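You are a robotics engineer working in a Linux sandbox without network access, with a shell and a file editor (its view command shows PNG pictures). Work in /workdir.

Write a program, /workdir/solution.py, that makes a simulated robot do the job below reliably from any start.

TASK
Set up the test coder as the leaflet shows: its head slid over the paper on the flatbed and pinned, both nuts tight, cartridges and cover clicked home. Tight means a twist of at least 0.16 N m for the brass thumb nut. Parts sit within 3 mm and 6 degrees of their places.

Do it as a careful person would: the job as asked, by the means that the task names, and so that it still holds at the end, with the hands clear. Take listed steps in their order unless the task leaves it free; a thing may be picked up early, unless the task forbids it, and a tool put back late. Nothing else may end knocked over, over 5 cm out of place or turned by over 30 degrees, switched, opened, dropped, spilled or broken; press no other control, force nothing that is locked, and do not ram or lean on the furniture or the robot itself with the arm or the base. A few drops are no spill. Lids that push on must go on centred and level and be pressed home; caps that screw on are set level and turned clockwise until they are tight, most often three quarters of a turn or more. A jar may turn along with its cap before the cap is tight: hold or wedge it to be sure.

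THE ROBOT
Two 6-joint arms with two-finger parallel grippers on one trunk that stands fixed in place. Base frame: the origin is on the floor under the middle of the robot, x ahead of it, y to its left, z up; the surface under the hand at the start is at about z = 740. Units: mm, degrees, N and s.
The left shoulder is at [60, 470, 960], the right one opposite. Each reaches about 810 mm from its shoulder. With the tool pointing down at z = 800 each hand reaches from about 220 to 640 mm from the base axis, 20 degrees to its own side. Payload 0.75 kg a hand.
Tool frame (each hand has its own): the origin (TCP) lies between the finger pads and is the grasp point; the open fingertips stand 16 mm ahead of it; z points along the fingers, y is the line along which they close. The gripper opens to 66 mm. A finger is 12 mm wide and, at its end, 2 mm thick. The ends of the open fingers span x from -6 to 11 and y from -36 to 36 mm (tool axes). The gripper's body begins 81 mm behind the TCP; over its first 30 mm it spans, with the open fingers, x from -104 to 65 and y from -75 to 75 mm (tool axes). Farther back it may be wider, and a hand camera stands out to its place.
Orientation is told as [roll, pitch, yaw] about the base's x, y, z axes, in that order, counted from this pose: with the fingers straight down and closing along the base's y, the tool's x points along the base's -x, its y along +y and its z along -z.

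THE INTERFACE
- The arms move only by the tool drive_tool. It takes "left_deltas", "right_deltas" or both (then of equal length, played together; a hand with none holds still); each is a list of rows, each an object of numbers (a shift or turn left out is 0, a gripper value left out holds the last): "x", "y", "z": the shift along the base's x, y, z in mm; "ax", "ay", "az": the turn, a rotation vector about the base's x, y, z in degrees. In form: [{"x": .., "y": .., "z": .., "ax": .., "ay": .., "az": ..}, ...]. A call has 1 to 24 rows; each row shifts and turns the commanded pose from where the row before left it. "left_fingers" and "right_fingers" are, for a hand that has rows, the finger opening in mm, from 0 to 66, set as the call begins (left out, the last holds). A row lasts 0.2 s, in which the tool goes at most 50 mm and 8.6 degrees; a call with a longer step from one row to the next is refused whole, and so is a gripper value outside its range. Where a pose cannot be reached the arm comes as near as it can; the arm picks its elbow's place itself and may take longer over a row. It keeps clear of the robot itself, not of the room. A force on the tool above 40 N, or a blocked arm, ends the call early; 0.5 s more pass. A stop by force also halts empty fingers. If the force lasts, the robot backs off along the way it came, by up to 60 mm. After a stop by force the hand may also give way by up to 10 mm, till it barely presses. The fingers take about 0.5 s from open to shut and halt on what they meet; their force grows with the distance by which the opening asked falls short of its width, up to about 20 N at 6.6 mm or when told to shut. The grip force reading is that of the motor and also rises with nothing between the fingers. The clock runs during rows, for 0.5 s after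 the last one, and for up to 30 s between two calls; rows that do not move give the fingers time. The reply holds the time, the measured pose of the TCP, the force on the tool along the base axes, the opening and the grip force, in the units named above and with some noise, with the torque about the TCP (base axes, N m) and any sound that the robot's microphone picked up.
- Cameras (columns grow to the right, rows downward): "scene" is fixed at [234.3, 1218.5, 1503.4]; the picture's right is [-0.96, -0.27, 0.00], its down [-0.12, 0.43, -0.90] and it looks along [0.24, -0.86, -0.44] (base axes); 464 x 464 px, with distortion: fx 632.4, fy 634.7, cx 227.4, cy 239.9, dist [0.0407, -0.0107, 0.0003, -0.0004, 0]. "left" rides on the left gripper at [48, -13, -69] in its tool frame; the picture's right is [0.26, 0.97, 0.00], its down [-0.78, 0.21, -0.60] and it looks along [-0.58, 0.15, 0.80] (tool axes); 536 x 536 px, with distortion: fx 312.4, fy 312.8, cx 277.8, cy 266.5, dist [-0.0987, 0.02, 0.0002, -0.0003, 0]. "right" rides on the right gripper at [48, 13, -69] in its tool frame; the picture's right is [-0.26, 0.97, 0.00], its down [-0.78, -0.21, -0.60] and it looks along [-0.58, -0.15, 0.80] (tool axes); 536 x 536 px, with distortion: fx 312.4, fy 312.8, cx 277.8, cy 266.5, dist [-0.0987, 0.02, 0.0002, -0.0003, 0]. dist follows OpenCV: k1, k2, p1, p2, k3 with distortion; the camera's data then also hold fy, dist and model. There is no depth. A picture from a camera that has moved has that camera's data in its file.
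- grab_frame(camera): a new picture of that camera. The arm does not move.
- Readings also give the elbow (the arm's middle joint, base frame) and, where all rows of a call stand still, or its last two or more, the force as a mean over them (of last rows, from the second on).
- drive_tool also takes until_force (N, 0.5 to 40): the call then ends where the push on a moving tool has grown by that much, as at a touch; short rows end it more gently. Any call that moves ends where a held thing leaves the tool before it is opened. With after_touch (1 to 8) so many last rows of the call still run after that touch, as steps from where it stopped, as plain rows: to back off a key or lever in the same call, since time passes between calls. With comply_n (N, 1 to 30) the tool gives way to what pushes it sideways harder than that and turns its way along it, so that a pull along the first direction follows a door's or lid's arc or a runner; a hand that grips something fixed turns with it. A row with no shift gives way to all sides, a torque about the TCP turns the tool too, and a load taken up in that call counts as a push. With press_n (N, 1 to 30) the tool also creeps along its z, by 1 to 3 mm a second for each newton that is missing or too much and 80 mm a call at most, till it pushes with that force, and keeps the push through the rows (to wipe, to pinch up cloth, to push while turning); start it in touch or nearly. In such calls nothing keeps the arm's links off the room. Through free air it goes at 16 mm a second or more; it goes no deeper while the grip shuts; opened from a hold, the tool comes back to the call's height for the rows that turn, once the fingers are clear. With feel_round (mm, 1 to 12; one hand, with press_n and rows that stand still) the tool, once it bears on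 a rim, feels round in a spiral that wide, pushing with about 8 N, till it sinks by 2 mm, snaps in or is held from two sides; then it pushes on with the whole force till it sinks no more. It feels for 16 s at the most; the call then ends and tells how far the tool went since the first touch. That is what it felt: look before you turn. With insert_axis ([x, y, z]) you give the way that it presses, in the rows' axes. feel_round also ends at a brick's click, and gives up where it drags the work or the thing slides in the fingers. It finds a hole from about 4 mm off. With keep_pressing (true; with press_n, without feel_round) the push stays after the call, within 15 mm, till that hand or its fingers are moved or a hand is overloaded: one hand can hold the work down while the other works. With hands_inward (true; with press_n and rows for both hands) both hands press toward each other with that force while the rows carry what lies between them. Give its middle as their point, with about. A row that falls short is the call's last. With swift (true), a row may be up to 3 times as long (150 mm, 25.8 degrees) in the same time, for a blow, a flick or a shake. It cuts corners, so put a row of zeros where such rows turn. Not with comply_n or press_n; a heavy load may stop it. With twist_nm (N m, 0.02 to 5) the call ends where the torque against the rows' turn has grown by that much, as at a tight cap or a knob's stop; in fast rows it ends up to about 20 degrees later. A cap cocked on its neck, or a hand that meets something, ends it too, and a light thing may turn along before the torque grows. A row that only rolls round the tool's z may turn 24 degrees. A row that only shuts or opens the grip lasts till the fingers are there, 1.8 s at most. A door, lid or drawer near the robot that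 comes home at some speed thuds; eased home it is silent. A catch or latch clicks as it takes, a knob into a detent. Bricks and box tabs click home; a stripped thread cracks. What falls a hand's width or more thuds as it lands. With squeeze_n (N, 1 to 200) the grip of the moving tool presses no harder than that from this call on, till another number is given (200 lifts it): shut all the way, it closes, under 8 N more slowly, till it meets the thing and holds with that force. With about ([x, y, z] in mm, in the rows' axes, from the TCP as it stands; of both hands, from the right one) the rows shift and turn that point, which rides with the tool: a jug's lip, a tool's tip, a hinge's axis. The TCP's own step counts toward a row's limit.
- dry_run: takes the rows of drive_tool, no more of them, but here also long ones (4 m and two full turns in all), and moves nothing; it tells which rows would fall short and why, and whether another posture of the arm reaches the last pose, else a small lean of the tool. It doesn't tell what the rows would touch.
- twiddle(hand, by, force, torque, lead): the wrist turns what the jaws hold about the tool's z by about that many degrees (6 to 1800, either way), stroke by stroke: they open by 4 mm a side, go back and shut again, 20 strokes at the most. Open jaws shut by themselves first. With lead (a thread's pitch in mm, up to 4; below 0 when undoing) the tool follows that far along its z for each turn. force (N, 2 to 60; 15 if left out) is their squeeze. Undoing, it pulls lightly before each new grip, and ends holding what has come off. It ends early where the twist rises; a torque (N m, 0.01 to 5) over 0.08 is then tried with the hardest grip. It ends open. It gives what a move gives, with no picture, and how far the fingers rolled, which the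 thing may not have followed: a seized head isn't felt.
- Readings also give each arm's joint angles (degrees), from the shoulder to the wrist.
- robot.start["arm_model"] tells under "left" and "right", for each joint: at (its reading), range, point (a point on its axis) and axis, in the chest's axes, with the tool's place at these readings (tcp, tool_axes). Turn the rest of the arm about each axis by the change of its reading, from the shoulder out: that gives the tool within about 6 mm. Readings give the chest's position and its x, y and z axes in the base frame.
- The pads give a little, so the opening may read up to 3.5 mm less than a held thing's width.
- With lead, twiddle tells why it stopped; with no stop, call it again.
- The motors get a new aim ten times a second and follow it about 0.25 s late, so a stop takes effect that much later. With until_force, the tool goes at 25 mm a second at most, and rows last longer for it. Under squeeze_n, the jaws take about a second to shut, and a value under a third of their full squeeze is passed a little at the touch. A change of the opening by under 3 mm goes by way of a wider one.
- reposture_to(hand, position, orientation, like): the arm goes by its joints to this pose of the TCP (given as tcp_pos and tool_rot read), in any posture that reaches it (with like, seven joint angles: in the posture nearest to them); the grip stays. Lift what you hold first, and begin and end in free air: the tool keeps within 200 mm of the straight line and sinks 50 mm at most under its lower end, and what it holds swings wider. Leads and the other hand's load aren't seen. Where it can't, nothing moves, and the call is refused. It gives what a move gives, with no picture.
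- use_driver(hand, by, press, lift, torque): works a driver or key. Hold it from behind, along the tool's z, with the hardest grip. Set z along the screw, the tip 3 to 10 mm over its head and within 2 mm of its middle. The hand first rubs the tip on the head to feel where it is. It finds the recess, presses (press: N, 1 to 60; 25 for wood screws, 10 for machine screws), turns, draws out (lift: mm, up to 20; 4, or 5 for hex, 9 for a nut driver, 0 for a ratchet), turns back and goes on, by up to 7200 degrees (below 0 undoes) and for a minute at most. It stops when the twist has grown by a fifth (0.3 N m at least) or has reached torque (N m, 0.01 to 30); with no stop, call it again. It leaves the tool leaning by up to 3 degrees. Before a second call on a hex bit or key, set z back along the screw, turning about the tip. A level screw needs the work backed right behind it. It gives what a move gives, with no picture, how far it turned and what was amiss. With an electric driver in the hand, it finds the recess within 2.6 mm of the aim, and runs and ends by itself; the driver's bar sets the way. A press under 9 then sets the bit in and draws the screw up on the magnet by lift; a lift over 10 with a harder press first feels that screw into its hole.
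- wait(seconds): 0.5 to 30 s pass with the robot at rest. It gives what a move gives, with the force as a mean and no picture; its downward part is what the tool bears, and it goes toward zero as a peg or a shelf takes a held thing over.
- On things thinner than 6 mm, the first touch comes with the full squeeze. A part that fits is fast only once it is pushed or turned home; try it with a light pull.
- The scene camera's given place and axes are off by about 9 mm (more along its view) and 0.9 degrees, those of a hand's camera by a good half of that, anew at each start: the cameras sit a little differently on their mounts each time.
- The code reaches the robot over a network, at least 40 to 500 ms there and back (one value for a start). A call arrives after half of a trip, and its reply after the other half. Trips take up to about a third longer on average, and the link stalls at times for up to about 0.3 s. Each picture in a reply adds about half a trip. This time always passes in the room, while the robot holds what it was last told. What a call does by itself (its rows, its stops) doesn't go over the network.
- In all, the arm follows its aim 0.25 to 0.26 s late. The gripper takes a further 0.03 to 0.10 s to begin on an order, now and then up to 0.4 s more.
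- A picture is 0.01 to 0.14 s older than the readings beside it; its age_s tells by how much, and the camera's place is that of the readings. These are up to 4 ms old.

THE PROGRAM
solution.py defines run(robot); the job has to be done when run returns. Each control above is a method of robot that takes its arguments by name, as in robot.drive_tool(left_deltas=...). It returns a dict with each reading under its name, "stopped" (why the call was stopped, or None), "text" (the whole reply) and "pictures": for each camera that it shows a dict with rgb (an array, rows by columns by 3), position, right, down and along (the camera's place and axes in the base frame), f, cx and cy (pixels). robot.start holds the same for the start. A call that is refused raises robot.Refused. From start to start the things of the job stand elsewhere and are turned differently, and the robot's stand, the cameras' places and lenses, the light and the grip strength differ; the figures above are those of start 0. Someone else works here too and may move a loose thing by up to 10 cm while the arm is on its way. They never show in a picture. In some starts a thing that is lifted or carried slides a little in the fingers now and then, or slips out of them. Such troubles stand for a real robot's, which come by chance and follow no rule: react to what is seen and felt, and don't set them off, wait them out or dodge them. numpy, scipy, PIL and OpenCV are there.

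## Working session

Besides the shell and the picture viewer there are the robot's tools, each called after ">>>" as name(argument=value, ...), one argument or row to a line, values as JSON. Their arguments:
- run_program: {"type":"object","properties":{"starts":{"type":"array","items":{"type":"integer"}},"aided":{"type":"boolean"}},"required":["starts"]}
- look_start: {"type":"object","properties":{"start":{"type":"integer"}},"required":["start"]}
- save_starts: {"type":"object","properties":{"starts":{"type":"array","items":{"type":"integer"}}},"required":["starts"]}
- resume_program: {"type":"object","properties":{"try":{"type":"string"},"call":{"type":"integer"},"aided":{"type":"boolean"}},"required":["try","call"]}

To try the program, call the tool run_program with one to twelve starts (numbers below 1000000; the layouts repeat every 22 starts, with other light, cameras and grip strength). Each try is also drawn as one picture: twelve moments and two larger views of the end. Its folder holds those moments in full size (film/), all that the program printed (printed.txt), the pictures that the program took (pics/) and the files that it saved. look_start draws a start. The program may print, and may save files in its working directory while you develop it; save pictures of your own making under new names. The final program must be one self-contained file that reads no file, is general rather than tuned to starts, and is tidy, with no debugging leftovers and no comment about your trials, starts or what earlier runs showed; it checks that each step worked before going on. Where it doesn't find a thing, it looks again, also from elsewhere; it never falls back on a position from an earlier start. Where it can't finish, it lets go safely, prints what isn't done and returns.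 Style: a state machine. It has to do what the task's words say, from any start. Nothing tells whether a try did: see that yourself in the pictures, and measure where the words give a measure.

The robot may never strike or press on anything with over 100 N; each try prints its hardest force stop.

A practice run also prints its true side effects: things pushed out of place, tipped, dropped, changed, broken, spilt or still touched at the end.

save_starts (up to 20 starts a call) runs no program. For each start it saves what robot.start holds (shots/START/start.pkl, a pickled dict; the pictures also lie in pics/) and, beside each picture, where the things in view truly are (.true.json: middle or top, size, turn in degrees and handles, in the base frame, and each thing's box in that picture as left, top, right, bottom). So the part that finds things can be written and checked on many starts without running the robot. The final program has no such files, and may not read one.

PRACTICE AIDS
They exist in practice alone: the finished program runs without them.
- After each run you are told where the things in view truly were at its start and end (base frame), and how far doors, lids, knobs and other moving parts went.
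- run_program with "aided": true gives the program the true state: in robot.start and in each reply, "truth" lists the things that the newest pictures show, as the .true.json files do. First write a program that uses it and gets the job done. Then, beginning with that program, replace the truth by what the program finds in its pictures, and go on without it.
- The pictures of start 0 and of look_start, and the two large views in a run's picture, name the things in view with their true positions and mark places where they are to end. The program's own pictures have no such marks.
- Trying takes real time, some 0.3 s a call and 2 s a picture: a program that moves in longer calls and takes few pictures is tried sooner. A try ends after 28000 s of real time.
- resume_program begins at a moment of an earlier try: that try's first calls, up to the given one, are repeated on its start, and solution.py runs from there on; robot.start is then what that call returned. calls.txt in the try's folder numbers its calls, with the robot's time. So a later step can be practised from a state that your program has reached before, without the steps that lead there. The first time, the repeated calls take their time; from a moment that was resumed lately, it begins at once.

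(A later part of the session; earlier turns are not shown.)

>>> run_program(
  starts=[1082,1104,1067,1068,1069,1070,1071,1072,1073,1074,1075,1076],
)

```text
start 1082: the program ran to its end; ended at 1259 s after 600 calls; force stops 0; side effects: none; picture: runs/051_start1082/film.png
truly, at the start (base frame, mm): paper guide middle [325.0, -268.0, 748.0], turned 82.0 degrees; paper guide middle [409.0, -325.0, 748.0], turned 59.0 degrees; hold-down roller middle [512.0, -350.0, 760.0], turned -90.0 degrees; lock pin middle [642.0, -364.0, 750.0], turned -85.0 degrees; photo eye middle [695.0, -438.0, 764.0], turned 158.0 degrees; brass thumb nut middle [382.0, -532.0, 748.0], turned 44.0 degrees; brass thumb nut middle [391.0, -383.0, 748.0], turned 36.0 degrees; print cartridge middle [641.0, 19.0, 770.0], turned 82.0 degrees; print cartridge middle [378.0, 245.0, 770.0], turned 151.0 degrees; print cartridge middle [498.0, 328.0, 770.0], turned -130.0 degrees; head cover middle [542.0, 201.0, 765.0], turned -9.0 degrees; coder head middle [524.0, 47.0, 807.0], slid to 0.0 (shut 0.0, open 215.0)
truly, at the end (base frame, mm): paper guide middle [412.0, -160.0, 770.0], turned 89.0 degrees; paper guide middle [411.0, -39.0, 770.0], turned 90.0 degrees; hold-down roller middle [353.0, -100.0, 773.0], turned -90.0 degrees; lock pin middle [564.0, -100.0, 858.0], turned 89.0 degrees; photo eye middle [484.0, -43.0, 806.0], turned -108.0 degrees; brass thumb nut middle [395.0, -161.0, 786.0], turned -22.0 degrees; brass thumb nut middle [395.0, -39.0, 786.0], turned -108.0 degrees; head cover middle [484.0, -100.0, 833.0], turned 90.0 degrees
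truly, parts that move: coder head slides from 0 (shut) to 215 (open) mm: 0 at the start, 0 to 145.5 on the way, 144.9 at the end
The coder is set up.

start 1104: the program ran to its end; ended at 1256 s after 609 calls; force stops 0; side effects: none; picture: runs/051_start1104/film.png
truly, at the start (base frame, mm): paper guide middle [325.0, -268.0, 748.0], turned 82.0 degrees; paper guide middle [409.0, -325.0, 748.0], turned 59.0 degrees; hold-down roller middle [512.0, -350.0, 760.0], turned -90.0 degrees; lock pin middle [642.0, -364.0, 750.0], turned -85.0 degrees; photo eye middle [695.0, -438.0, 764.0], turned 158.0 degrees; brass thumb nut middle [382.0, -532.0, 748.0], turned 44.0 degrees; brass thumb nut middle [391.0, -383.0, 748.0], turned 36.0 degrees; print cartridge middle [641.0, 19.0, 770.0], turned 82.0 degrees; print cartridge middle [378.0, 245.0, 770.0], turned 151.0 degrees; print cartridge middle [498.0, 328.0, 770.0], turned -130.0 degrees; head cover middle [542.0, 201.0, 765.0], turned -9.0 degrees; coder head middle [524.0, 47.0, 807.0], slid to 0.0 (shut 0.0, open 215.0)
truly, at the end (base frame, mm): paper guide middle [411.0, -39.0, 770.0], turned -90.0 degrees; paper guide middle [411.0, -161.0, 770.0], turned -90.0 degrees; hold-down roller middle [353.0, -100.0, 773.0], turned -90.0 degrees; lock pin middle [564.0, -100.0, 858.0], turned 107.0 degrees; photo eye middle [484.0, -44.0, 806.0], turned -128.0 degrees; brass thumb nut middle [395.0, -161.0, 786.0], turned -40.0 degrees; brass thumb nut middle [395.0, -39.0, 786.0], turned -173.0 degrees; head cover middle [484.0, -100.0, 833.0], turned 90.0 degrees
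truly, parts that move: coder head slides from 0 (shut) to 215 (open) mm: 0 at the start, 0 to 145.2 on the way, 145.1 at the end
The coder is set up.

start 1067: the program ran to its end; ended at 961 s after 510 calls; force stops 0; side effects: none; picture: runs/051_start1067/film.png
truly, at the start (base frame, mm): paper guide middle [436.0, -385.0, 748.0], turned -177.0 degrees; paper guide middle [365.0, -199.0, 748.0], turned 122.0 degrees; hold-down roller middle [462.0, -250.0, 760.0], turned -90.0 degrees; lock pin middle [282.0, -260.0, 750.0], turned -37.0 degrees; photo eye middle [387.0, -268.0, 764.0], turned -1.0 degrees; brass thumb nut middle [255.0, -124.0, 748.0], turned -53.0 degrees; brass thumb nut middle [678.0, -320.0, 748.0], turned -139.0 degrees; print cartridge middle [297.0, 336.0, 770.0], turned 137.0 degrees; print cartridge middle [329.0, 268.0, 770.0], turned -21.0 degrees; print cartridge middle [412.0, 287.0, 770.0], turned 156.0 degrees; head cover middle [545.0, 406.0, 765.0], turned 159.0 degrees; coder head middle [474.0, 147.0, 807.0], slid to 0.0 (shut 0.0, open 215.0)
truly, at the end (base frame, mm): paper guide middle [361.0, -61.0, 770.0], turned -91.0 degrees; paper guide middle [362.0, 61.0, 770.0], turned -91.0 degrees; hold-down roller middle [303.0, -1.0, 773.0], turned 90.0 degrees; lock pin middle [514.0, 0.0, 858.0], turned -173.0 degrees; photo eye middle [434.0, 56.0, 806.0], turned -74.0 degrees; brass thumb nut middle [345.0, 61.0, 786.0], turned 63.0 degrees; brass thumb nut middle [345.0, -61.0, 786.0], turned 13.0 degrees; head cover middle [434.0, 0.0, 833.0], turned 90.0 degrees
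truly, parts that move: coder head slides from 0 (shut) to 215 (open) mm: 0 at the start, 0 to 151.7 on the way, 145.1 at the end
The coder is set up.

start 1068: the program ran to its end; ended at 1048 s after 481 calls; force stops 0; side effects: none; picture: runs/051_start1068/film.png
truly, at the start (base frame, mm): paper guide middle [615.0, -204.0, 748.0], turned -166.0 degrees; paper guide middle [470.0, -415.0, 748.0], turned -65.0 degrees; hold-down roller middle [462.0, -250.0, 760.0], turned -90.0 degrees; lock pin middle [346.0, -189.0, 750.0], turned 170.0 degrees; photo eye middle [328.0, -365.0, 764.0], turned -149.0 degrees; brass thumb nut middle [393.0, -243.0, 748.0], turned -15.0 degrees; brass thumb nut middle [379.0, -330.0, 748.0], turned -105.0 degrees; print cartridge middle [443.0, 314.0, 770.0], turned 179.0 degrees; print cartridge middle [375.0, 411.0, 770.0], turned 115.0 degrees; print cartridge middle [244.0, 1.0, 770.0], turned 0.0 degrees; head cover middle [529.0, 382.0, 765.0], turned -122.0 degrees; coder head middle [474.0, 147.0, 807.0], slid to 0.0 (shut 0.0, open 215.0)
truly, at the end (base frame, mm): paper guide middle [361.0, -61.0, 770.0], turned -90.0 degrees; paper guide middle [360.0, 61.0, 770.0], turned 90.0 degrees; hold-down roller middle [303.0, 0.0, 773.0], turned -90.0 degrees; lock pin middle [514.0, 0.0, 858.0], turned 105.0 degrees; photo eye middle [434.0, 57.0, 806.0], turned -11.0 degrees; brass thumb nut middle [345.0, -61.0, 786.0], turned 80.0 degrees; brass thumb nut middle [345.0, 61.0, 786.0], turned -29.0 degrees; head cover middle [434.0, 0.0, 833.0], turned 90.0 degrees
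truly, parts that move: coder head slides from 0 (shut) to 215 (open) mm: 0 at the start, 0 to 145.6 on the way, 145.2 at the end
The coder is set up.

start 1069: the program ran to its end; ended at 1125 s after 518 calls; force stops 0; side effects: none; picture: runs/051_start1069/film.png
truly, at the start (base frame, mm): paper guide middle [399.0, -467.0, 748.0], turned 9.0 degrees; paper guide middle [548.0, -594.0, 748.0], turned -80.0 degrees; hold-down roller middle [512.0, -400.0, 760.0], turned -90.0 degrees; lock pin middle [514.0, -296.0, 750.0], turned 96.0 degrees; photo eye middle [347.0, -323.0, 764.0], turned 179.0 degrees; brass thumb nut middle [375.0, -405.0, 748.0], turned -75.0 degrees; brass thumb nut middle [636.0, -363.0, 748.0], turned 72.0 degrees; print cartridge middle [474.0, 107.0, 770.0], turned -131.0 degrees; print cartridge middle [312.0, 77.0, 770.0], turned 174.0 degrees; print cartridge middle [352.0, 309.0, 770.0], turned 7.0 degrees; head cover middle [599.0, 190.0, 765.0], turned 70.0 degrees; coder head middle [524.0, -3.0, 807.0], slid to 0.0 (shut 0.0, open 215.0)
truly, at the end (base frame, mm): paper guide middle [411.0, -89.0, 770.0], turned -91.0 degrees; paper guide middle [411.0, -211.0, 770.0], turned 90.0 degrees; hold-down roller middle [352.0, -149.0, 773.0], turned -90.0 degrees; lock pin middle [564.0, -150.0, 858.0], turned -159.0 degrees; photo eye middle [484.0, -93.0, 806.0], turned 178.0 degrees; brass thumb nut middle [395.0, -89.0, 786.0], turned 89.0 degrees; brass thumb nut middle [395.0, -211.0, 786.0], turned 13.0 degrees; head cover middle [484.0, -150.0, 833.0], turned 90.0 degrees
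truly, parts that move: coder head slides from 0 (shut) to 215 (open) mm: 0 at the start, 0 to 145.1 on the way, 145 at the end
The coder is set up.

start 1070: the program ran to its end; ended at 1239 s after 598 calls; force stops 0; side effects: none; picture: runs/051_start1070/film.png
truly, at the start (base frame, mm): paper guide middle [647.0, -210.0, 748.0], turned 4.0 degrees; paper guide middle [377.0, -408.0, 748.0], turned -66.0 degrees; hold-down roller middle [462.0, -350.0, 760.0], turned -90.0 degrees; lock pin middle [599.0, -88.0, 750.0], turned 64.0 degrees; photo eye middle [275.0, -236.0, 764.0], turned -32.0 degrees; brass thumb nut middle [544.0, -463.0, 748.0], turned -121.0 degrees; brass thumb nut middle [295.0, -321.0, 748.0], turned -102.0 degrees; print cartridge middle [398.0, 169.0, 770.0], turned 123.0 degrees; print cartridge middle [319.0, 367.0, 770.0], turned -61.0 degrees; print cartridge middle [499.0, 179.0, 770.0], turned 26.0 degrees; head cover middle [356.0, 269.0, 765.0], turned -153.0 degrees; coder head middle [474.0, 47.0, 807.0], slid to 0.0 (shut 0.0, open 215.0)
truly, at the end (base frame, mm): paper guide middle [361.0, -161.0, 770.0], turned 90.0 degrees; paper guide middle [362.0, -38.0, 770.0], turned 90.0 degrees; hold-down roller middle [302.0, -101.0, 773.0], turned -90.0 degrees; lock pin middle [514.0, -100.0, 858.0], turned 84.0 degrees; photo eye middle [434.0, -44.0, 806.0], turned 14.0 degrees; brass thumb nut middle [345.0, -161.0, 786.0], turned 23.0 degrees; brass thumb nut middle [345.0, -39.0, 786.0], turned 55.0 degrees; head cover middle [434.0, -100.0, 833.0], turned 90.0 degrees
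truly, parts that move: coder head slides from 0 (shut) to 215 (open) mm: 0 at the start, 0 to 145.8 on the way, 145.2 at the end
The coder is set up.

start 1071: the program ran to its end; ended at 1061 s after 530 calls; force stops 0; side effects: none; picture: runs/051_start1071/film.png
truly, at the start (base frame, mm): paper guide middle [365.0, -205.0, 748.0], turned 95.0 degrees; paper guide middle [574.0, -65.0, 748.0], turned -177.0 degrees; hold-down roller middle [462.0, -250.0, 760.0], turned -90.0 degrees; lock pin middle [602.0, -350.0, 750.0], turned -40.0 degrees; photo eye middle [352.0, -277.0, 764.0], turned 160.0 degrees; brass thumb nut middle [447.0, -384.0, 748.0], turned 156.0 degrees; brass thumb nut middle [641.0, -289.0, 748.0], turned -14.0 degrees; print cartridge middle [285.0, 437.0, 770.0], turned -40.0 degrees; print cartridge middle [421.0, 469.0, 770.0], turned 83.0 degrees; print cartridge middle [605.0, 42.0, 770.0], turned -165.0 degrees; head cover middle [399.0, 390.0, 765.0], turned -142.0 degrees; coder head middle [474.0, 147.0, 807.0], slid to 0.0 (shut 0.0, open 215.0)
truly, at the end (base frame, mm): paper guide middle [361.0, 62.0, 770.0], turned -90.0 degrees; paper guide middle [362.0, -60.0, 770.0], turned -90.0 degrees; hold-down roller middle [304.0, 0.0, 773.0], turned 90.0 degrees; lock pin middle [513.0, 0.0, 858.0], turned 165.0 degrees; photo eye middle [434.0, 56.0, 806.0], turned 55.0 degrees; brass thumb nut middle [345.0, -61.0, 786.0], turned 50.0 degrees; brass thumb nut middle [345.0, 61.0, 786.0], turned 31.0 degrees; head cover middle [434.0, 0.0, 833.0], turned 90.0 degrees; leaflet middle [666.0, 392.0, 873.0], turned -85.0 degrees
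truly, parts that move: coder head slides from 0 (shut) to 215 (open) mm: 0 at the start, 0 to 145.6 on the way, 145.2 at the end
The coder is set up.

start 1072: the program ran to its end; ended at 980 s after 495 calls; force stops 0; side effects: none; picture: runs/051_start1072/film.png
truly, at the start (base frame, mm): paper guide middle [248.0, 212.0, 748.0], turned -2.0 degrees; paper guide middle [648.0, 81.0, 748.0], turned 24.0 degrees; hold-down roller middle [462.0, -50.0, 760.0], turned -90.0 degrees; lock pin middle [372.0, -144.0, 750.0], turned 133.0 degrees; photo eye middle [288.0, -92.0, 764.0], turned 80.0 degrees; brass thumb nut middle [350.0, -54.0, 748.0], turned 154.0 degrees; brass thumb nut middle [536.0, -215.0, 748.0], turned 109.0 degrees; print cartridge middle [437.0, 644.0, 770.0], turned -12.0 degrees; print cartridge middle [281.0, 442.0, 770.0], turned 130.0 degrees; print cartridge middle [373.0, 561.0, 770.0], turned -60.0 degrees; head cover middle [654.0, 223.0, 765.0], turned -95.0 degrees; coder head middle [474.0, 347.0, 807.0], slid to 0.0 (shut 0.0, open 215.0)
truly, at the end (base frame, mm): paper guide middle [361.0, 261.0, 770.0], turned -90.0 degrees; paper guide middle [362.0, 139.0, 770.0], turned -89.0 degrees; hold-down roller middle [303.0, 201.0, 773.0], turned 90.0 degrees; lock pin middle [513.0, 200.0, 858.0], turned 146.0 degrees; photo eye middle [434.0, 257.0, 806.0], turned 19.0 degrees; brass thumb nut middle [345.0, 261.0, 786.0], turned 161.0 degrees; brass thumb nut middle [345.0, 139.0, 786.0], turned 86.0 degrees; head cover middle [434.0, 200.0, 833.0], turned 90.0 degrees; coder head middle [474.0, 202.0, 807.0], slid to 145.1 (shut 0.0, open 215.0)
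truly, parts that move: coder head slides from 0 (shut) to 215 (open) mm: 0 at the start, 0 to 145.5 on the way, 145.1 at the end
The coder is set up.

start 1073: the program ran to its end; ended at 960 s after 500 calls; force stops 0; side effects: none; picture: runs/051_start1073/film.png
truly, at the start (base frame, mm): paper guide middle [270.0, -344.0, 748.0], turned -13.0 degrees; paper guide middle [449.0, -397.0, 748.0], turned -134.0 degrees; hold-down roller middle [462.0, -250.0, 760.0], turned -90.0 degrees; lock pin middle [407.0, -156.0, 750.0], turned -19.0 degrees; photo eye middle [580.0, -233.0, 764.0], turned -27.0 degrees; brass thumb nut middle [310.0, -276.0, 748.0], turned 35.0 degrees; brass thumb nut middle [283.0, -198.0, 748.0], turned -27.0 degrees; print cartridge middle [576.0, 96.0, 770.0], turned -170.0 degrees; print cartridge middle [388.0, 372.0, 770.0], turned 107.0 degrees; print cartridge middle [456.0, 405.0, 770.0], turned 10.0 degrees; head cover middle [306.0, 385.0, 765.0], turned 125.0 degrees; coder head middle [474.0, 147.0, 807.0], slid to 0.0 (shut 0.0, open 215.0)
truly, at the end (base frame, mm): paper guide middle [362.0, -60.0, 770.0], turned 90.0 degrees; paper guide middle [360.0, 60.0, 770.0], turned 90.0 degrees; hold-down roller middle [303.0, 0.0, 773.0], turned 90.0 degrees; lock pin middle [514.0, 0.0, 858.0], turned -144.0 degrees; photo eye middle [434.0, 57.0, 806.0], turned -101.0 degrees; brass thumb nut middle [345.0, -61.0, 786.0], turned -170.0 degrees; brass thumb nut middle [345.0, 61.0, 786.0], turned 34.0 degrees; head cover middle [434.0, 0.0, 833.0], turned 90.0 degrees
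truly, parts that move: coder head slides from 0 (shut) to 215 (open) mm: 0 at the start, 0 to 145.7 on the way, 145.1 at the end
The coder is set up.

start 1074: the program ran to its end; ended at 1141 s after 522 calls; force stops 0; side effects: none; picture: runs/051_start1074/film.png
truly, at the start (base frame, mm): paper guide middle [396.0, -293.0, 748.0], turned 86.0 degrees; paper guide middle [412.0, -177.0, 748.0], turned -107.0 degrees; hold-down roller middle [512.0, -150.0, 760.0], turned -90.0 degrees; lock pin middle [668.0, 297.0, 750.0], turned -37.0 degrees; photo eye middle [477.0, -293.0, 764.0], turned -30.0 degrees; brass thumb nut middle [304.0, 119.0, 748.0], turned 156.0 degrees; brass thumb nut middle [363.0, -80.0, 748.0], turned 126.0 degrees; print cartridge middle [518.0, 409.0, 770.0], turned 167.0 degrees; print cartridge middle [413.0, 556.0, 770.0], turned -179.0 degrees; print cartridge middle [638.0, 360.0, 770.0], turned -170.0 degrees; head cover middle [423.0, 469.0, 765.0], turned -88.0 degrees; coder head middle [524.0, 247.0, 807.0], slid to 0.0 (shut 0.0, open 215.0)
truly, at the end (base frame, mm): paper guide middle [411.0, 160.0, 770.0], turned -90.0 degrees; paper guide middle [411.0, 40.0, 770.0], turned 90.0 degrees; hold-down roller middle [353.0, 101.0, 773.0], turned -90.0 degrees; lock pin middle [564.0, 100.0, 858.0], turned -34.0 degrees; photo eye middle [484.0, 157.0, 806.0], turned -18.0 degrees; brass thumb nut middle [395.0, 161.0, 786.0], turned 48.0 degrees; brass thumb nut middle [395.0, 39.0, 786.0], turned 56.0 degrees; head cover middle [484.0, 100.0, 833.0], turned 90.0 degrees
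truly, parts that move: coder head slides from 0 (shut) to 215 (open) mm: 0 at the start, 0 to 145.2 on the way, 145 at the end
The coder is set up.

start 1075: the program ran to its end; ended at 1032 s after 491 calls; force stops 0; side effects: none; picture: runs/051_start1075/film.png
truly, at the start (base frame, mm): paper guide middle [323.0, -184.0, 748.0], turned -160.0 degrees; paper guide middle [381.0, -263.0, 748.0], turned -25.0 degrees; hold-down roller middle [462.0, -250.0, 760.0], turned -90.0 degrees; lock pin middle [460.0, -380.0, 750.0], turned -56.0 degrees; photo eye middle [297.0, -312.0, 764.0], turned 82.0 degrees; brass thumb nut middle [282.0, -263.0, 748.0], turned -98.0 degrees; brass thumb nut middle [611.0, -238.0, 748.0], turned -30.0 degrees; print cartridge middle [592.0, 160.0, 770.0], turned -171.0 degrees; print cartridge middle [395.0, 454.0, 770.0], turned 26.0 degrees; print cartridge middle [287.0, 531.0, 770.0], turned -112.0 degrees; head cover middle [378.0, 366.0, 765.0], turned -106.0 degrees; coder head middle [474.0, 147.0, 807.0], slid to 0.0 (shut 0.0, open 215.0)
truly, at the end (base frame, mm): paper guide middle [361.0, 62.0, 770.0], turned 90.0 degrees; paper guide middle [361.0, -60.0, 770.0], turned 90.0 degrees; hold-down roller middle [303.0, 1.0, 773.0], turned -90.0 degrees; photo eye middle [435.0, 57.0, 806.0], turned -23.0 degrees; brass thumb nut middle [345.0, 61.0, 786.0], turned -114.0 degrees; brass thumb nut middle [345.0, -61.0, 786.0], turned 162.0 degrees; head cover middle [434.0, 0.0, 833.0], turned 90.0 degrees
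truly, parts that move: coder head slides from 0 (shut) to 215 (open) mm: 0 at the start, 0 to 146.3 on the way, 145 at the end
The coder is set up.

start 1076: the program ran to its end; ended at 942 s after 482 calls; force stops 0; side effects: none; picture: runs/051_start1076/film.png
truly, at the start (base frame, mm): paper guide middle [478.0, -145.0, 748.0], turned -84.0 degrees; paper guide middle [342.0, -317.0, 748.0], turned -85.0 degrees; hold-down roller middle [462.0, -250.0, 760.0], turned -90.0 degrees; lock pin middle [582.0, -129.0, 750.0], turned -13.0 degrees; photo eye middle [369.0, -188.0, 764.0], turned -49.0 degrees; brass thumb nut middle [581.0, -209.0, 748.0], turned 178.0 degrees; brass thumb nut middle [322.0, -190.0, 748.0], turned 174.0 degrees; print cartridge middle [353.0, 325.0, 770.0], turned 33.0 degrees; print cartridge middle [473.0, 292.0, 770.0], turned -66.0 degrees; print cartridge middle [416.0, 253.0, 770.0], turned -19.0 degrees; head cover middle [388.0, 449.0, 765.0], turned 128.0 degrees; coder head middle [474.0, 147.0, 807.0], slid to 0.0 (shut 0.0, open 215.0); leaflet middle [687.0, 298.0, 873.0], turned -91.0 degrees
truly, at the end (base frame, mm): paper guide middle [362.0, -60.0, 770.0], turned -90.0 degrees; paper guide middle [361.0, 61.0, 770.0], turned 90.0 degrees; hold-down roller middle [303.0, 1.0, 773.0], turned -90.0 degrees; lock pin middle [515.0, 0.0, 858.0], turned 105.0 degrees; photo eye middle [434.0, 57.0, 806.0], turned -21.0 degrees; brass thumb nut middle [345.0, -61.0, 786.0], turned -174.0 degrees; brass thumb nut middle [345.0, 61.0, 786.0], turned 120.0 degrees; head cover middle [434.0, 0.0, 833.0], turned 90.0 degrees
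truly, parts that move: coder head slides from 0 (shut) to 215 (open) mm: 0 at the start, 0 to 145.6 on the way, 144.8 at the end
The coder is set up.
```

```bash
cd /workdir; cat tools/end_pics.py; python3 tools/end_pics.py 051 /tmp/e.png 1082 1104 1067 1068 1069 1070 1071 1072 1073 1074 1075 1076
```

```text
import sys, glob, os
from PIL import Image, ImageDraw
run, out = sys.argv[1], sys.argv[2]
starts = sys.argv[3:]
W, cols = 300, 6
sheet = Image.new("RGB", (W*cols, W*-(-2*len(starts)//cols)))
i = 0
for s in starts:
    fs = sorted((f for f in glob.glob(f"runs/{run}_start{s}/pics/*.png") if "scene" not in f), key=lambda f: int(os.path.basename(f).split('_')[0]))
    for f in fs[-2:]:
        im = Image.open(f).convert("RGB").resize((W, W), Image.LANCZOS)
        ImageDraw.Draw(im).text((4, 4), f"{s} {os.path.basename(f)}", fill=(255, 0, 255))
        sheet.paste(im, (i % cols*W, i//cols*W)); i += 1
sheet.save(out)
```

View /tmp/e.png

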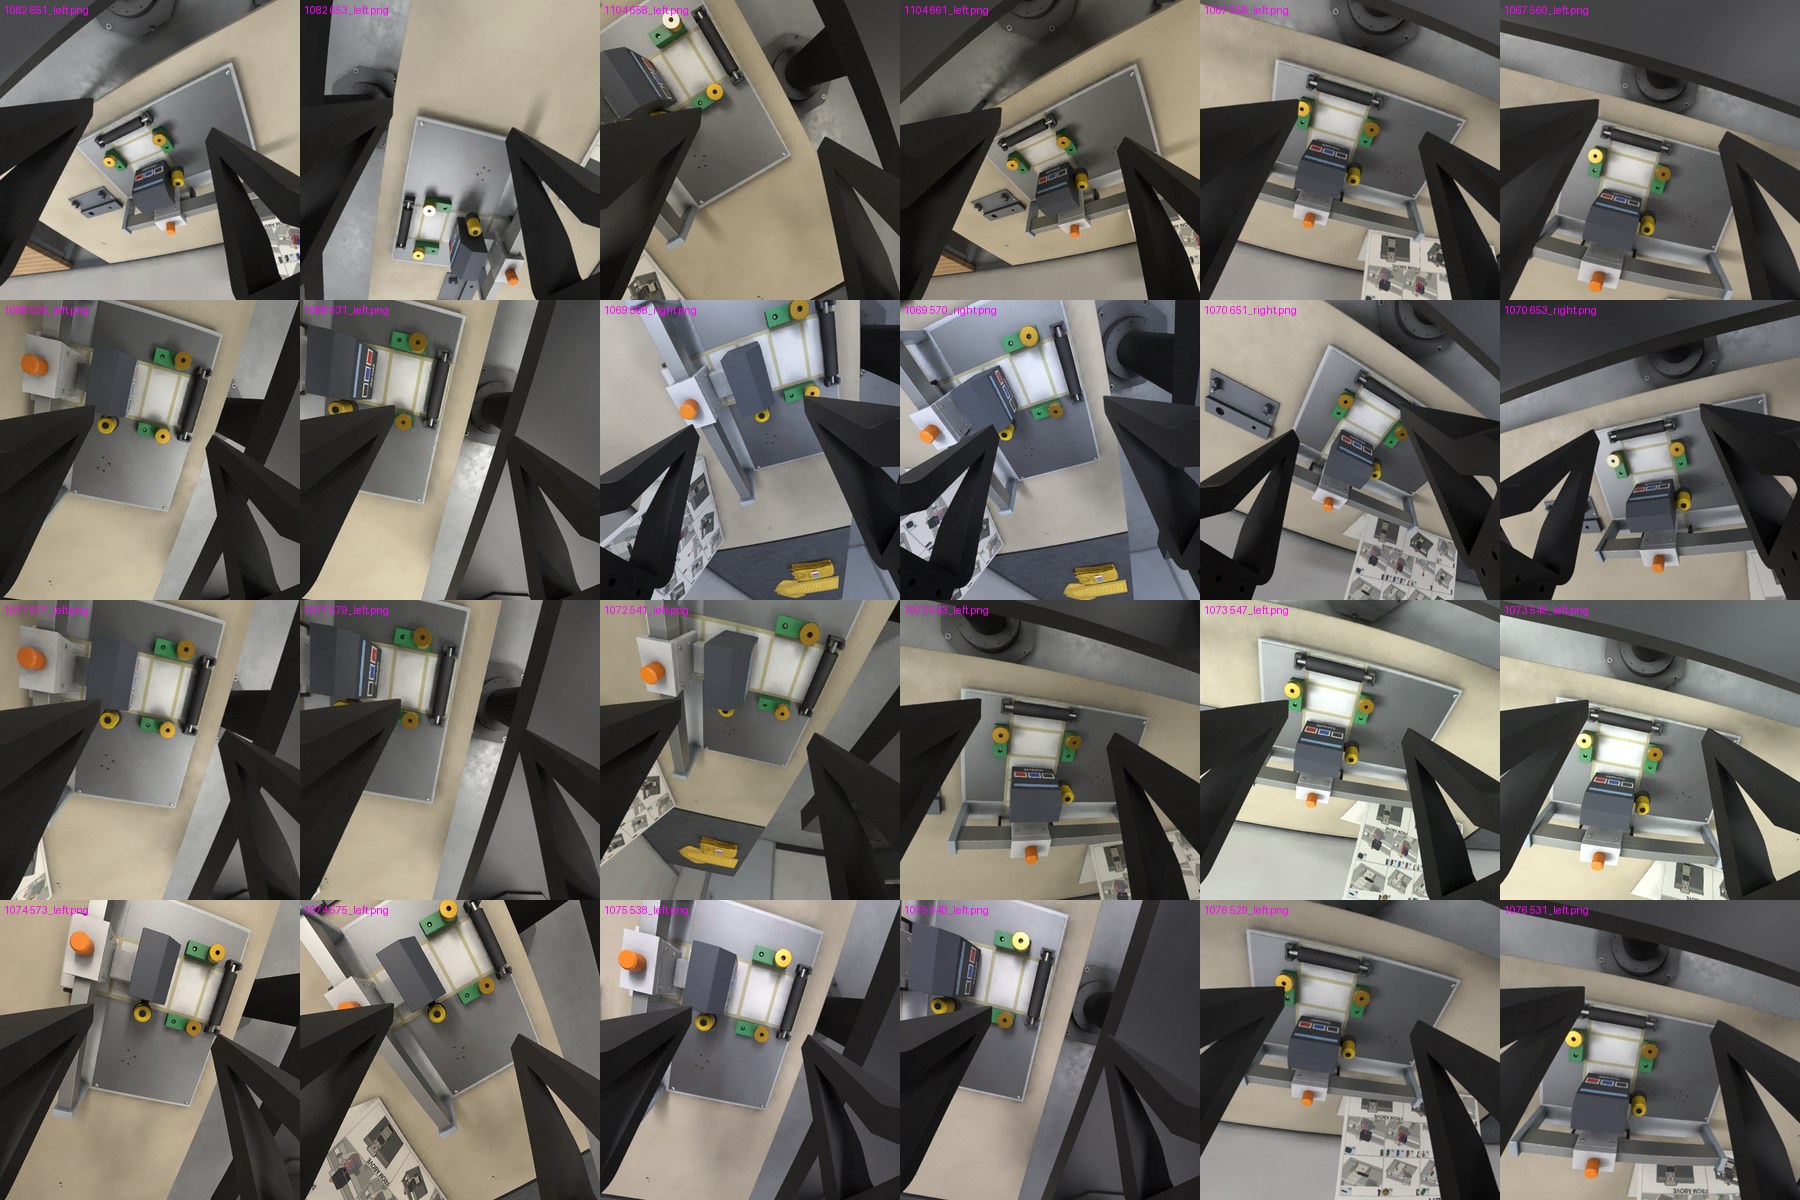

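>>> run_program(
  starts=[1126,1077,1078,1079,1080,1081,1083,1084,1085,1086,1087,1088],
)

```text
start 1126: the program ran to its end; ended at 1329 s after 619 calls; force stops 0; side effects: none; picture: runs/052_start1126/film.png
truly, at the start (base frame, mm): paper guide middle [325.0, -268.0, 748.0], turned 82.0 degrees; paper guide middle [409.0, -325.0, 748.0], turned 59.0 degrees; hold-down roller middle [512.0, -350.0, 760.0], turned -90.0 degrees; lock pin middle [642.0, -364.0, 750.0], turned -85.0 degrees; photo eye middle [695.0, -438.0, 764.0], turned 158.0 degrees; brass thumb nut middle [382.0, -532.0, 748.0], turned 44.0 degrees; brass thumb nut middle [391.0, -383.0, 748.0], turned 36.0 degrees; print cartridge middle [641.0, 19.0, 770.0], turned 82.0 degrees; print cartridge middle [378.0, 245.0, 770.0], turned 151.0 degrees; print cartridge middle [498.0, 328.0, 770.0], turned -130.0 degrees; head cover middle [542.0, 201.0, 765.0], turned -9.0 degrees; coder head middle [524.0, 47.0, 807.0], slid to 0.0 (shut 0.0, open 215.0)
truly, at the end (base frame, mm): paper guide middle [411.0, -161.0, 770.0], turned 90.0 degrees; paper guide middle [410.0, -40.0, 770.0], turned -90.0 degrees; hold-down roller middle [353.0, -99.0, 773.0], turned 90.0 degrees; lock pin middle [564.0, -100.0, 858.0], turned 92.0 degrees; photo eye middle [484.0, -43.0, 806.0], turned -109.0 degrees; brass thumb nut middle [395.0, -161.0, 786.0], turned -1.0 degrees; brass thumb nut middle [395.0, -39.0, 786.0], turned 82.0 degrees; head cover middle [484.0, -100.0, 833.0], turned 90.0 degrees
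truly, parts that move: coder head slides from 0 (shut) to 215 (open) mm: 0 at the start, 0 to 145.2 on the way, 145.1 at the end
The coder is set up.

start 1077: the program ran to its end; ended at 982 s after 490 calls; force stops 0; side effects: none; picture: runs/052_start1077/film.png
truly, at the start (base frame, mm): paper guide middle [305.0, -290.0, 748.0], turned 173.0 degrees; paper guide middle [676.0, -227.0, 748.0], turned 115.0 degrees; hold-down roller middle [462.0, -350.0, 760.0], turned -90.0 degrees; lock pin middle [460.0, -536.0, 750.0], turned -168.0 degrees; photo eye middle [312.0, -360.0, 764.0], turned 27.0 degrees; brass thumb nut middle [383.0, -400.0, 748.0], turned -108.0 degrees; brass thumb nut middle [393.0, -286.0, 748.0], turned -116.0 degrees; print cartridge middle [337.0, 189.0, 770.0], turned 126.0 degrees; print cartridge middle [287.0, 257.0, 770.0], turned -104.0 degrees; print cartridge middle [451.0, 321.0, 770.0], turned -31.0 degrees; head cover middle [486.0, 223.0, 765.0], turned 64.0 degrees; coder head middle [474.0, 47.0, 807.0], slid to 0.0 (shut 0.0, open 215.0)
truly, at the end (base frame, mm): paper guide middle [361.0, -161.0, 770.0], turned -90.0 degrees; brass thumb nut middle [345.0, -161.0, 786.0], turned 3.0 degrees; head cover middle [434.0, -100.0, 833.0], turned 90.0 degrees
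truly, parts that move: coder head slides from 0 (shut) to 215 (open) mm: 0 at the start, 0 to 145.4 on the way, 145 at the end
The coder is set up.

start 1078: the program ran to its end; ended at 1084 s after 535 calls; force stops 0; side effects: none; picture: runs/052_start1078/film.png
truly, at the start (base frame, mm): paper guide middle [454.0, -339.0, 748.0], turned -179.0 degrees; paper guide middle [368.0, -336.0, 748.0], turned -68.0 degrees; hold-down roller middle [512.0, -400.0, 760.0], turned -90.0 degrees; lock pin middle [513.0, -550.0, 750.0], turned 41.0 degrees; photo eye middle [323.0, -495.0, 764.0], turned 35.0 degrees; brass thumb nut middle [702.0, -385.0, 748.0], turned 137.0 degrees; brass thumb nut middle [664.0, -308.0, 748.0], turned -40.0 degrees; print cartridge middle [548.0, 191.0, 770.0], turned -59.0 degrees; print cartridge middle [330.0, 117.0, 770.0], turned 127.0 degrees; print cartridge middle [640.0, 74.0, 770.0], turned -120.0 degrees; head cover middle [376.0, 285.0, 765.0], turned 101.0 degrees; coder head middle [524.0, -3.0, 807.0], slid to 0.0 (shut 0.0, open 215.0)
truly, at the end (base frame, mm): paper guide middle [411.0, -89.0, 770.0], turned 90.0 degrees; paper guide middle [411.0, -211.0, 770.0], turned -90.0 degrees; hold-down roller middle [354.0, -149.0, 773.0], turned 90.0 degrees; photo eye middle [484.0, -94.0, 806.0], turned 126.0 degrees; brass thumb nut middle [395.0, -211.0, 786.0], turned 97.0 degrees; print cartridge middle [484.0, -126.0, 804.0], turned 89.0 degrees; print cartridge middle [484.0, -150.0, 804.0], turned -90.0 degrees; print cartridge middle [484.0, -174.0, 804.0], turned 90.0 degrees; head cover middle [484.0, -150.0, 833.0], turned 90.0 degrees
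truly, parts that move: coder head slides from 0 (shut) to 215 (open) mm: 0 at the start, 0 to 145.2 on the way, 145.1 at the end
The coder is set up.

start 1079: the program ran to its end; ended at 991 s after 496 calls; force stops 0; side effects: none; picture: runs/052_start1079/film.png
truly, at the start (base frame, mm): paper guide middle [333.0, -373.0, 748.0], turned 64.0 degrees; paper guide middle [378.0, -305.0, 748.0], turned 75.0 degrees; hold-down roller middle [512.0, -300.0, 760.0], turned -90.0 degrees; lock pin middle [643.0, -318.0, 750.0], turned -8.0 degrees; photo eye middle [368.0, -254.0, 764.0], turned 136.0 degrees; brass thumb nut middle [721.0, -194.0, 748.0], turned 35.0 degrees; brass thumb nut middle [490.0, -427.0, 748.0], turned -162.0 degrees; print cartridge middle [509.0, 314.0, 770.0], turned 129.0 degrees; print cartridge middle [398.0, 329.0, 770.0], turned 41.0 degrees; print cartridge middle [498.0, 235.0, 770.0], turned -18.0 degrees; head cover middle [473.0, 468.0, 765.0], turned -32.0 degrees; coder head middle [524.0, 97.0, 807.0], slid to 0.0 (shut 0.0, open 215.0)
truly, at the end (base frame, mm): paper guide middle [411.0, 11.0, 770.0], turned -90.0 degrees; paper guide middle [411.0, -112.0, 770.0], turned 90.0 degrees; hold-down roller middle [353.0, -50.0, 773.0], turned -90.0 degrees; lock pin middle [563.0, -50.0, 858.0], turned 165.0 degrees; photo eye middle [484.0, 7.0, 806.0], turned -59.0 degrees; brass thumb nut middle [395.0, -111.0, 786.0], turned -15.0 degrees; brass thumb nut middle [395.0, 11.0, 786.0], turned 140.0 degrees; head cover middle [484.0, -50.0, 833.0], turned 90.0 degrees
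truly, parts that move: coder head slides from 0 (shut) to 215 (open) mm: 0 at the start, 0 to 146.6 on the way, 144.9 at the end
The coder is set up.

start 1080: the program ran to its end; ended at 1181 s after 544 calls; force stops 0; side effects: none; picture: runs/052_start1080/film.png
truly, at the start (base frame, mm): paper guide middle [663.0, -130.0, 748.0], turned -7.0 degrees; paper guide middle [328.0, -293.0, 748.0], turned -160.0 degrees; hold-down roller middle [462.0, -250.0, 760.0], turned -90.0 degrees; lock pin middle [386.0, -333.0, 750.0], turned -156.0 degrees; photo eye middle [685.0, -287.0, 764.0], turned 55.0 degrees; brass thumb nut middle [339.0, -416.0, 748.0], turned 151.0 degrees; brass thumb nut middle [374.0, -223.0, 748.0], turned -162.0 degrees; print cartridge middle [289.0, 411.0, 770.0], turned -166.0 degrees; print cartridge middle [295.0, 352.0, 770.0], turned -61.0 degrees; print cartridge middle [621.0, -31.0, 770.0], turned 38.0 degrees; head cover middle [471.0, 315.0, 765.0], turned -141.0 degrees; coder head middle [474.0, 147.0, 807.0], slid to 0.0 (shut 0.0, open 215.0)
truly, at the end (base frame, mm): paper guide middle [361.0, -61.0, 770.0], turned -90.0 degrees; paper guide middle [362.0, 62.0, 770.0], turned -90.0 degrees; hold-down roller middle [304.0, 0.0, 773.0], turned 90.0 degrees; lock pin middle [514.0, 0.0, 858.0], turned 166.0 degrees; photo eye middle [434.0, 57.0, 806.0], turned -78.0 degrees; brass thumb nut middle [345.0, 61.0, 786.0], turned -27.0 degrees; brass thumb nut middle [345.0, -61.0, 786.0], turned -50.0 degrees; head cover middle [434.0, 0.0, 833.0], turned 90.0 degrees
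truly, parts that move: coder head slides from 0 (shut) to 215 (open) mm: 0 at the start, 0 to 145.4 on the way, 144.9 at the end
The coder is set up.

start 1081: the program ran to its end; ended at 1128 s after 541 calls; force stops 0; side effects: none; picture: runs/052_start1081/film.png
truly, at the start (base frame, mm): paper guide middle [602.0, -327.0, 748.0], turned 93.0 degrees; paper guide middle [392.0, -374.0, 748.0], turned 104.0 degrees; hold-down roller middle [462.0, -450.0, 760.0], turned -90.0 degrees; lock pin middle [600.0, -93.0, 750.0], turned 141.0 degrees; photo eye middle [333.0, -417.0, 764.0], turned -99.0 degrees; brass thumb nut middle [396.0, -518.0, 748.0], turned -112.0 degrees; brass thumb nut middle [679.0, -498.0, 748.0], turned -164.0 degrees; print cartridge middle [550.0, 103.0, 770.0], turned 32.0 degrees; print cartridge middle [348.0, 102.0, 770.0], turned -26.0 degrees; print cartridge middle [672.0, -112.0, 770.0], turned 87.0 degrees; head cover middle [432.0, 259.0, 765.0], turned -137.0 degrees; coder head middle [474.0, -53.0, 807.0], slid to 0.0 (shut 0.0, open 215.0)
truly, at the end (base frame, mm): paper guide middle [362.0, -260.0, 770.0], turned 90.0 degrees; paper guide middle [362.0, -138.0, 770.0], turned 90.0 degrees; hold-down roller middle [303.0, -199.0, 773.0], turned -90.0 degrees; lock pin middle [515.0, -200.0, 858.0], turned 59.0 degrees; photo eye middle [434.0, -143.0, 806.0], turned -125.0 degrees; brass thumb nut middle [345.0, -139.0, 786.0], turned -145.0 degrees; brass thumb nut middle [345.0, -261.0, 786.0], turned -113.0 degrees; head cover middle [433.0, -199.0, 833.0], turned 90.0 degrees; coder head middle [474.0, -198.0, 807.0], slid to 145.1 (shut 0.0, open 215.0)
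truly, parts that move: coder head slides from 0 (shut) to 215 (open) mm: 0 at the start, 0 to 145.2 on the way, 145.1 at the end
The coder is set up.

start 1083: the program ran to its end; ended at 997 s after 470 calls; force stops 0; side effects: none; picture: runs/052_start1083/film.png
truly, at the start (base frame, mm): paper guide middle [721.0, -245.0, 748.0], turned 19.0 degrees; paper guide middle [346.0, -416.0, 748.0], turned 130.0 degrees; hold-down roller middle [462.0, -250.0, 760.0], turned -90.0 degrees; lock pin middle [383.0, -177.0, 750.0], turned -89.0 degrees; photo eye middle [597.0, -219.0, 764.0], turned 118.0 degrees; brass thumb nut middle [398.0, -313.0, 748.0], turned -138.0 degrees; brass thumb nut middle [379.0, -197.0, 748.0], turned 107.0 degrees; print cartridge middle [447.0, 284.0, 770.0], turned -19.0 degrees; print cartridge middle [325.0, 504.0, 770.0], turned -36.0 degrees; print cartridge middle [383.0, 441.0, 770.0], turned 109.0 degrees; head cover middle [328.0, 312.0, 765.0], turned 134.0 degrees; coder head middle [474.0, 147.0, 807.0], slid to 0.0 (shut 0.0, open 215.0)
truly, at the end (base frame, mm): paper guide middle [361.0, -61.0, 770.0], turned 90.0 degrees; paper guide middle [361.0, 61.0, 770.0], turned -90.0 degrees; hold-down roller middle [303.0, 1.0, 773.0], turned -90.0 degrees; lock pin middle [515.0, 0.0, 858.0], turned 5.0 degrees; photo eye middle [434.0, 57.0, 806.0], turned -47.0 degrees; brass thumb nut middle [345.0, 61.0, 786.0], turned 120.0 degrees; brass thumb nut middle [345.0, -61.0, 786.0], turned 7.0 degrees; head cover middle [434.0, 0.0, 834.0], turned 90.0 degrees
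truly, parts that move: coder head slides from 0 (shut) to 215 (open) mm: 0 at the start, 0 to 146.1 on the way, 145.1 at the end
The coder is set up.

start 1084: the program ran to its end; ended at 1098 s after 512 calls; force stops 0; side effects: none; picture: runs/052_start1084/film.png
truly, at the start (base frame, mm): paper guide middle [395.0, -314.0, 748.0], turned 157.0 degrees; paper guide middle [637.0, -190.0, 748.0], turned 45.0 degrees; hold-down roller middle [462.0, -350.0, 760.0], turned -90.0 degrees; lock pin middle [462.0, -505.0, 750.0], turned -26.0 degrees; photo eye middle [268.0, -222.0, 764.0], turned -47.0 degrees; brass thumb nut middle [378.0, -538.0, 748.0], turned -158.0 degrees; brass thumb nut middle [311.0, -326.0, 748.0], turned 60.0 degrees; print cartridge middle [341.0, 245.0, 770.0], turned 126.0 degrees; print cartridge middle [366.0, 176.0, 770.0], turned 50.0 degrees; print cartridge middle [630.0, 25.0, 770.0], turned 36.0 degrees; head cover middle [508.0, 232.0, 765.0], turned 119.0 degrees; coder head middle [474.0, 47.0, 807.0], slid to 0.0 (shut 0.0, open 215.0)
truly, at the end (base frame, mm): paper guide middle [361.0, -38.0, 770.0], turned -90.0 degrees; paper guide middle [362.0, -160.0, 770.0], turned 90.0 degrees; hold-down roller middle [303.0, -100.0, 773.0], turned 90.0 degrees; lock pin middle [514.0, -99.0, 858.0], turned 59.0 degrees; photo eye middle [434.0, -43.0, 806.0], turned 28.0 degrees; brass thumb nut middle [345.0, -39.0, 786.0], turned 114.0 degrees; brass thumb nut middle [345.0, -161.0, 786.0], turned -154.0 degrees; head cover middle [434.0, -100.0, 833.0], turned 90.0 degrees
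truly, parts that move: coder head slides from 0 (shut) to 215 (open) mm: 0 at the start, 0 to 146.6 on the way, 144.9 at the end
The coder is set up.

start 1085: the program ran to its end; ended at 1136 s after 480 calls; force stops 0; side effects: none; picture: runs/052_start1085/film.png
truly, at the start (base frame, mm): paper guide middle [351.0, -349.0, 748.0], turned -162.0 degrees; paper guide middle [626.0, -230.0, 748.0], turned -37.0 degrees; hold-down roller middle [462.0, -300.0, 760.0], turned -90.0 degrees; lock pin middle [598.0, 33.0, 750.0], turned -124.0 degrees; photo eye middle [331.0, -447.0, 764.0], turned 20.0 degrees; brass thumb nut middle [359.0, -226.0, 748.0], turned -127.0 degrees; brass thumb nut middle [309.0, -258.0, 748.0], turned -177.0 degrees; print cartridge middle [504.0, 229.0, 770.0], turned 174.0 degrees; print cartridge middle [437.0, 243.0, 770.0], turned 76.0 degrees; print cartridge middle [385.0, 346.0, 770.0], turned -110.0 degrees; head cover middle [539.0, 311.0, 765.0], turned 1.0 degrees; coder head middle [474.0, 97.0, 807.0], slid to 0.0 (shut 0.0, open 215.0)
truly, at the end (base frame, mm): paper guide middle [361.0, 12.0, 770.0], turned -90.0 degrees; paper guide middle [361.0, -111.0, 770.0], turned 90.0 degrees; hold-down roller middle [302.0, -51.0, 773.0], turned -90.0 degrees; photo eye middle [434.0, 7.0, 806.0], turned 19.0 degrees; brass thumb nut middle [345.0, -111.0, 786.0], turned -45.0 degrees; brass thumb nut middle [345.0, 11.0, 786.0], turned -30.0 degrees; head cover middle [434.0, -50.0, 833.0], turned 90.0 degrees
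truly, parts that move: coder head slides from 0 (shut) to 215 (open) mm: 0 at the start, 0 to 146.3 on the way, 145.1 at the end
The coder is set up.

start 1086: the program ran to its end; ended at 997 s after 504 calls; force stops 0; side effects: none; picture: runs/052_start1086/film.png
truly, at the start (base frame, mm): paper guide middle [609.0, -273.0, 748.0], turned 163.0 degrees; paper guide middle [366.0, -184.0, 748.0], turned -73.0 degrees; hold-down roller middle [462.0, -250.0, 760.0], turned -90.0 degrees; lock pin middle [283.0, -170.0, 750.0], turned 99.0 degrees; photo eye middle [426.0, -391.0, 764.0], turned 43.0 degrees; brass thumb nut middle [374.0, -351.0, 748.0], turned 168.0 degrees; brass thumb nut middle [668.0, -217.0, 748.0], turned -154.0 degrees; print cartridge middle [414.0, 286.0, 770.0], turned -71.0 degrees; print cartridge middle [487.0, 323.0, 770.0], turned 26.0 degrees; print cartridge middle [317.0, 456.0, 770.0], turned 86.0 degrees; head cover middle [431.0, 479.0, 765.0], turned 91.0 degrees; coder head middle [474.0, 147.0, 807.0], slid to 0.0 (shut 0.0, open 215.0)
truly, at the end (base frame, mm): paper guide middle [361.0, 61.0, 770.0], turned 90.0 degrees; paper guide middle [361.0, -60.0, 770.0], turned 90.0 degrees; hold-down roller middle [303.0, 0.0, 773.0], turned 90.0 degrees; lock pin middle [515.0, 0.0, 858.0], turned 89.0 degrees; photo eye middle [434.0, 57.0, 806.0], turned -32.0 degrees; brass thumb nut middle [345.0, 61.0, 786.0], turned -87.0 degrees; brass thumb nut middle [345.0, -61.0, 786.0], turned -75.0 degrees; head cover middle [434.0, 0.0, 833.0], turned 90.0 degrees
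truly, parts that move: coder head slides from 0 (shut) to 215 (open) mm: 0 at the start, 0 to 145.6 on the way, 145 at the end
The coder is set up.

start 1087: the program ran to its end; ended at 1025 s after 482 calls; force stops 0; side effects: none; picture: runs/052_start1087/film.png
truly, at the start (base frame, mm): paper guide middle [284.0, -84.0, 748.0], turned 117.0 degrees; paper guide middle [322.0, -210.0, 748.0], turned 93.0 degrees; hold-down roller middle [462.0, -150.0, 760.0], turned -90.0 degrees; lock pin middle [316.0, -303.0, 750.0], turned -124.0 degrees; photo eye middle [568.0, -223.0, 764.0], turned -94.0 degrees; brass thumb nut middle [394.0, -68.0, 748.0], turned 96.0 degrees; brass thumb nut middle [321.0, -164.0, 748.0], turned 76.0 degrees; print cartridge middle [339.0, 384.0, 770.0], turned 150.0 degrees; print cartridge middle [597.0, 297.0, 770.0], turned 96.0 degrees; print cartridge middle [314.0, 609.0, 770.0], turned -37.0 degrees; head cover middle [563.0, 396.0, 765.0], turned 87.0 degrees; coder head middle [474.0, 247.0, 807.0], slid to 0.0 (shut 0.0, open 215.0)
truly, at the end (base frame, mm): paper guide middle [361.0, 160.0, 770.0], turned 90.0 degrees; paper guide middle [361.0, 40.0, 770.0], turned -90.0 degrees; hold-down roller middle [304.0, 100.0, 773.0], turned 90.0 degrees; lock pin middle [514.0, 100.0, 858.0], turned 118.0 degrees; photo eye middle [434.0, 157.0, 806.0], turned -79.0 degrees; brass thumb nut middle [345.0, 39.0, 786.0], turned -118.0 degrees; brass thumb nut middle [345.0, 161.0, 786.0], turned -56.0 degrees; head cover middle [434.0, 100.0, 833.0], turned 90.0 degrees
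truly, parts that move: coder head slides from 0 (shut) to 215 (open) mm: 0 at the start, 0 to 145.3 on the way, 145 at the end
The coder is set up.

start 1088: the program ran to its end; ended at 1064 s after 503 calls; force stops 0; side effects: none; picture: runs/052_start1088/film.png
truly, at the start (base frame, mm): paper guide middle [395.0, -260.0, 748.0], turned 88.0 degrees; paper guide middle [427.0, -346.0, 748.0], turned 14.0 degrees; hold-down roller middle [512.0, -300.0, 760.0], turned -90.0 degrees; lock pin middle [389.0, -205.0, 750.0], turned 31.0 degrees; photo eye middle [321.0, -180.0, 764.0], turned -104.0 degrees; brass thumb nut middle [678.0, -201.0, 748.0], turned -180.0 degrees; brass thumb nut middle [307.0, -228.0, 748.0], turned 142.0 degrees; print cartridge middle [692.0, 175.0, 770.0], turned 150.0 degrees; print cartridge middle [299.0, 97.0, 770.0], turned 4.0 degrees; print cartridge middle [437.0, 243.0, 770.0], turned -3.0 degrees; head cover middle [617.0, 363.0, 765.0], turned 32.0 degrees; coder head middle [524.0, 97.0, 807.0], slid to 0.0 (shut 0.0, open 215.0)
truly, at the end (base frame, mm): paper guide middle [411.0, -111.0, 770.0], turned -90.0 degrees; paper guide middle [411.0, 11.0, 770.0], turned -90.0 degrees; hold-down roller middle [352.0, -50.0, 773.0], turned -90.0 degrees; photo eye middle [484.0, 7.0, 806.0], turned -89.0 degrees; brass thumb nut middle [395.0, -111.0, 786.0], turned -26.0 degrees; brass thumb nut middle [395.0, 11.0, 786.0], turned -69.0 degrees; head cover middle [484.0, -50.0, 833.0], turned 90.0 degrees
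truly, parts that move: coder head slides from 0 (shut) to 215 (open) mm: 0 at the start, 0 to 145.5 on the way, 145.3 at the end
The coder is set up.
```

```bash
cd /workdir; python3 tools/end_pics.py 052 /tmp/e2.png 1126 1077 1078 1079 1080 1081 1083 1084 1085 1086 1087 1088; cmp solution.py bak/final_051.py && echo same; ls runs/052_start1083; head -c 1500 runs/052_start1083/calls.txt; grep -il "thud" runs/05[12]_*/calls.txt runs/05[12]_*/printed.txt
```

```text
same
calls.txt
film
film.png
pics
printed.txt
solution.py
1 6.4 s drive_tool
2 10.4 s drive_tool
3 10.6 s grab_frame
4 13.5 s drive_tool
5 13.7 s grab_frame
6 16.7 s drive_tool
7 17.0 s grab_frame
8 21.5 s drive_tool
9 21.8 s grab_frame
10 27.5 s drive_tool
11 28.9 s drive_tool
12 29.1 s grab_frame
13 31.9 s drive_tool
14 32.1 s grab_frame
15 33.7 s drive_tool
16 33.9 s grab_frame
17 39.0 s drive_tool
18 43.0 s drive_tool
19 43.2 s grab_frame
20 49.5 s drive_tool
21 49.7 s grab_frame
22 52.7 s drive_tool
23 52.9 s grab_frame
24 56.5 s drive_tool
25 56.8 s grab_frame
26 59.5 s drive_tool
27 59.8 s grab_frame
28 62.4 s drive_tool
29 62.6 s grab_frame
30 64.3 s drive_tool
31 64.5 s grab_frame
32 93.7 s drive_tool
33 94.0 s grab_frame
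34 96.2 s drive_tool
35 97.7 s drive_tool
36 99.5 s drive_tool
37 101.3 s drive_tool
38 101.6 s grab_frame
39 103.9 s drive_tool
40 104.1 s grab_frame
41 109.9 s drive_tool
42 112.4 s drive_tool
43 112.7 s grab_frame
44 114.6 s drive_tool
45 114.8 s grab_frame
46 116.6 s drive_tool
47 118.2 s drive_tool
48 123.5 s drive_tool
49 125.8 s drive_tool
50 128.0 s drive_tool
51 129.0 s drive_tool
52 130.3 s drive_tool
53 132.5 s drive_tool
54 132.7 s grab_frame
55 138.7 s drive_tool
56 140.2 s drive_tool
57 140.5 s grab_frame
58 142.6 s drive_tool
59 144.1 s drive_tool
60 145.9 s drive_tool
61 147.4 s drive_tool
62 149.1 s drive_tool
63 150.4 s drive_tool
64 150.7 s grab_frame
65 153.0 s drive_tool
66 153.2 s grab_frame
67 158.8 s drive_tool
68 159.0 s grab_frame
69 160.8 s drive_tool
70 161.0 s grab_frame
71 162
```

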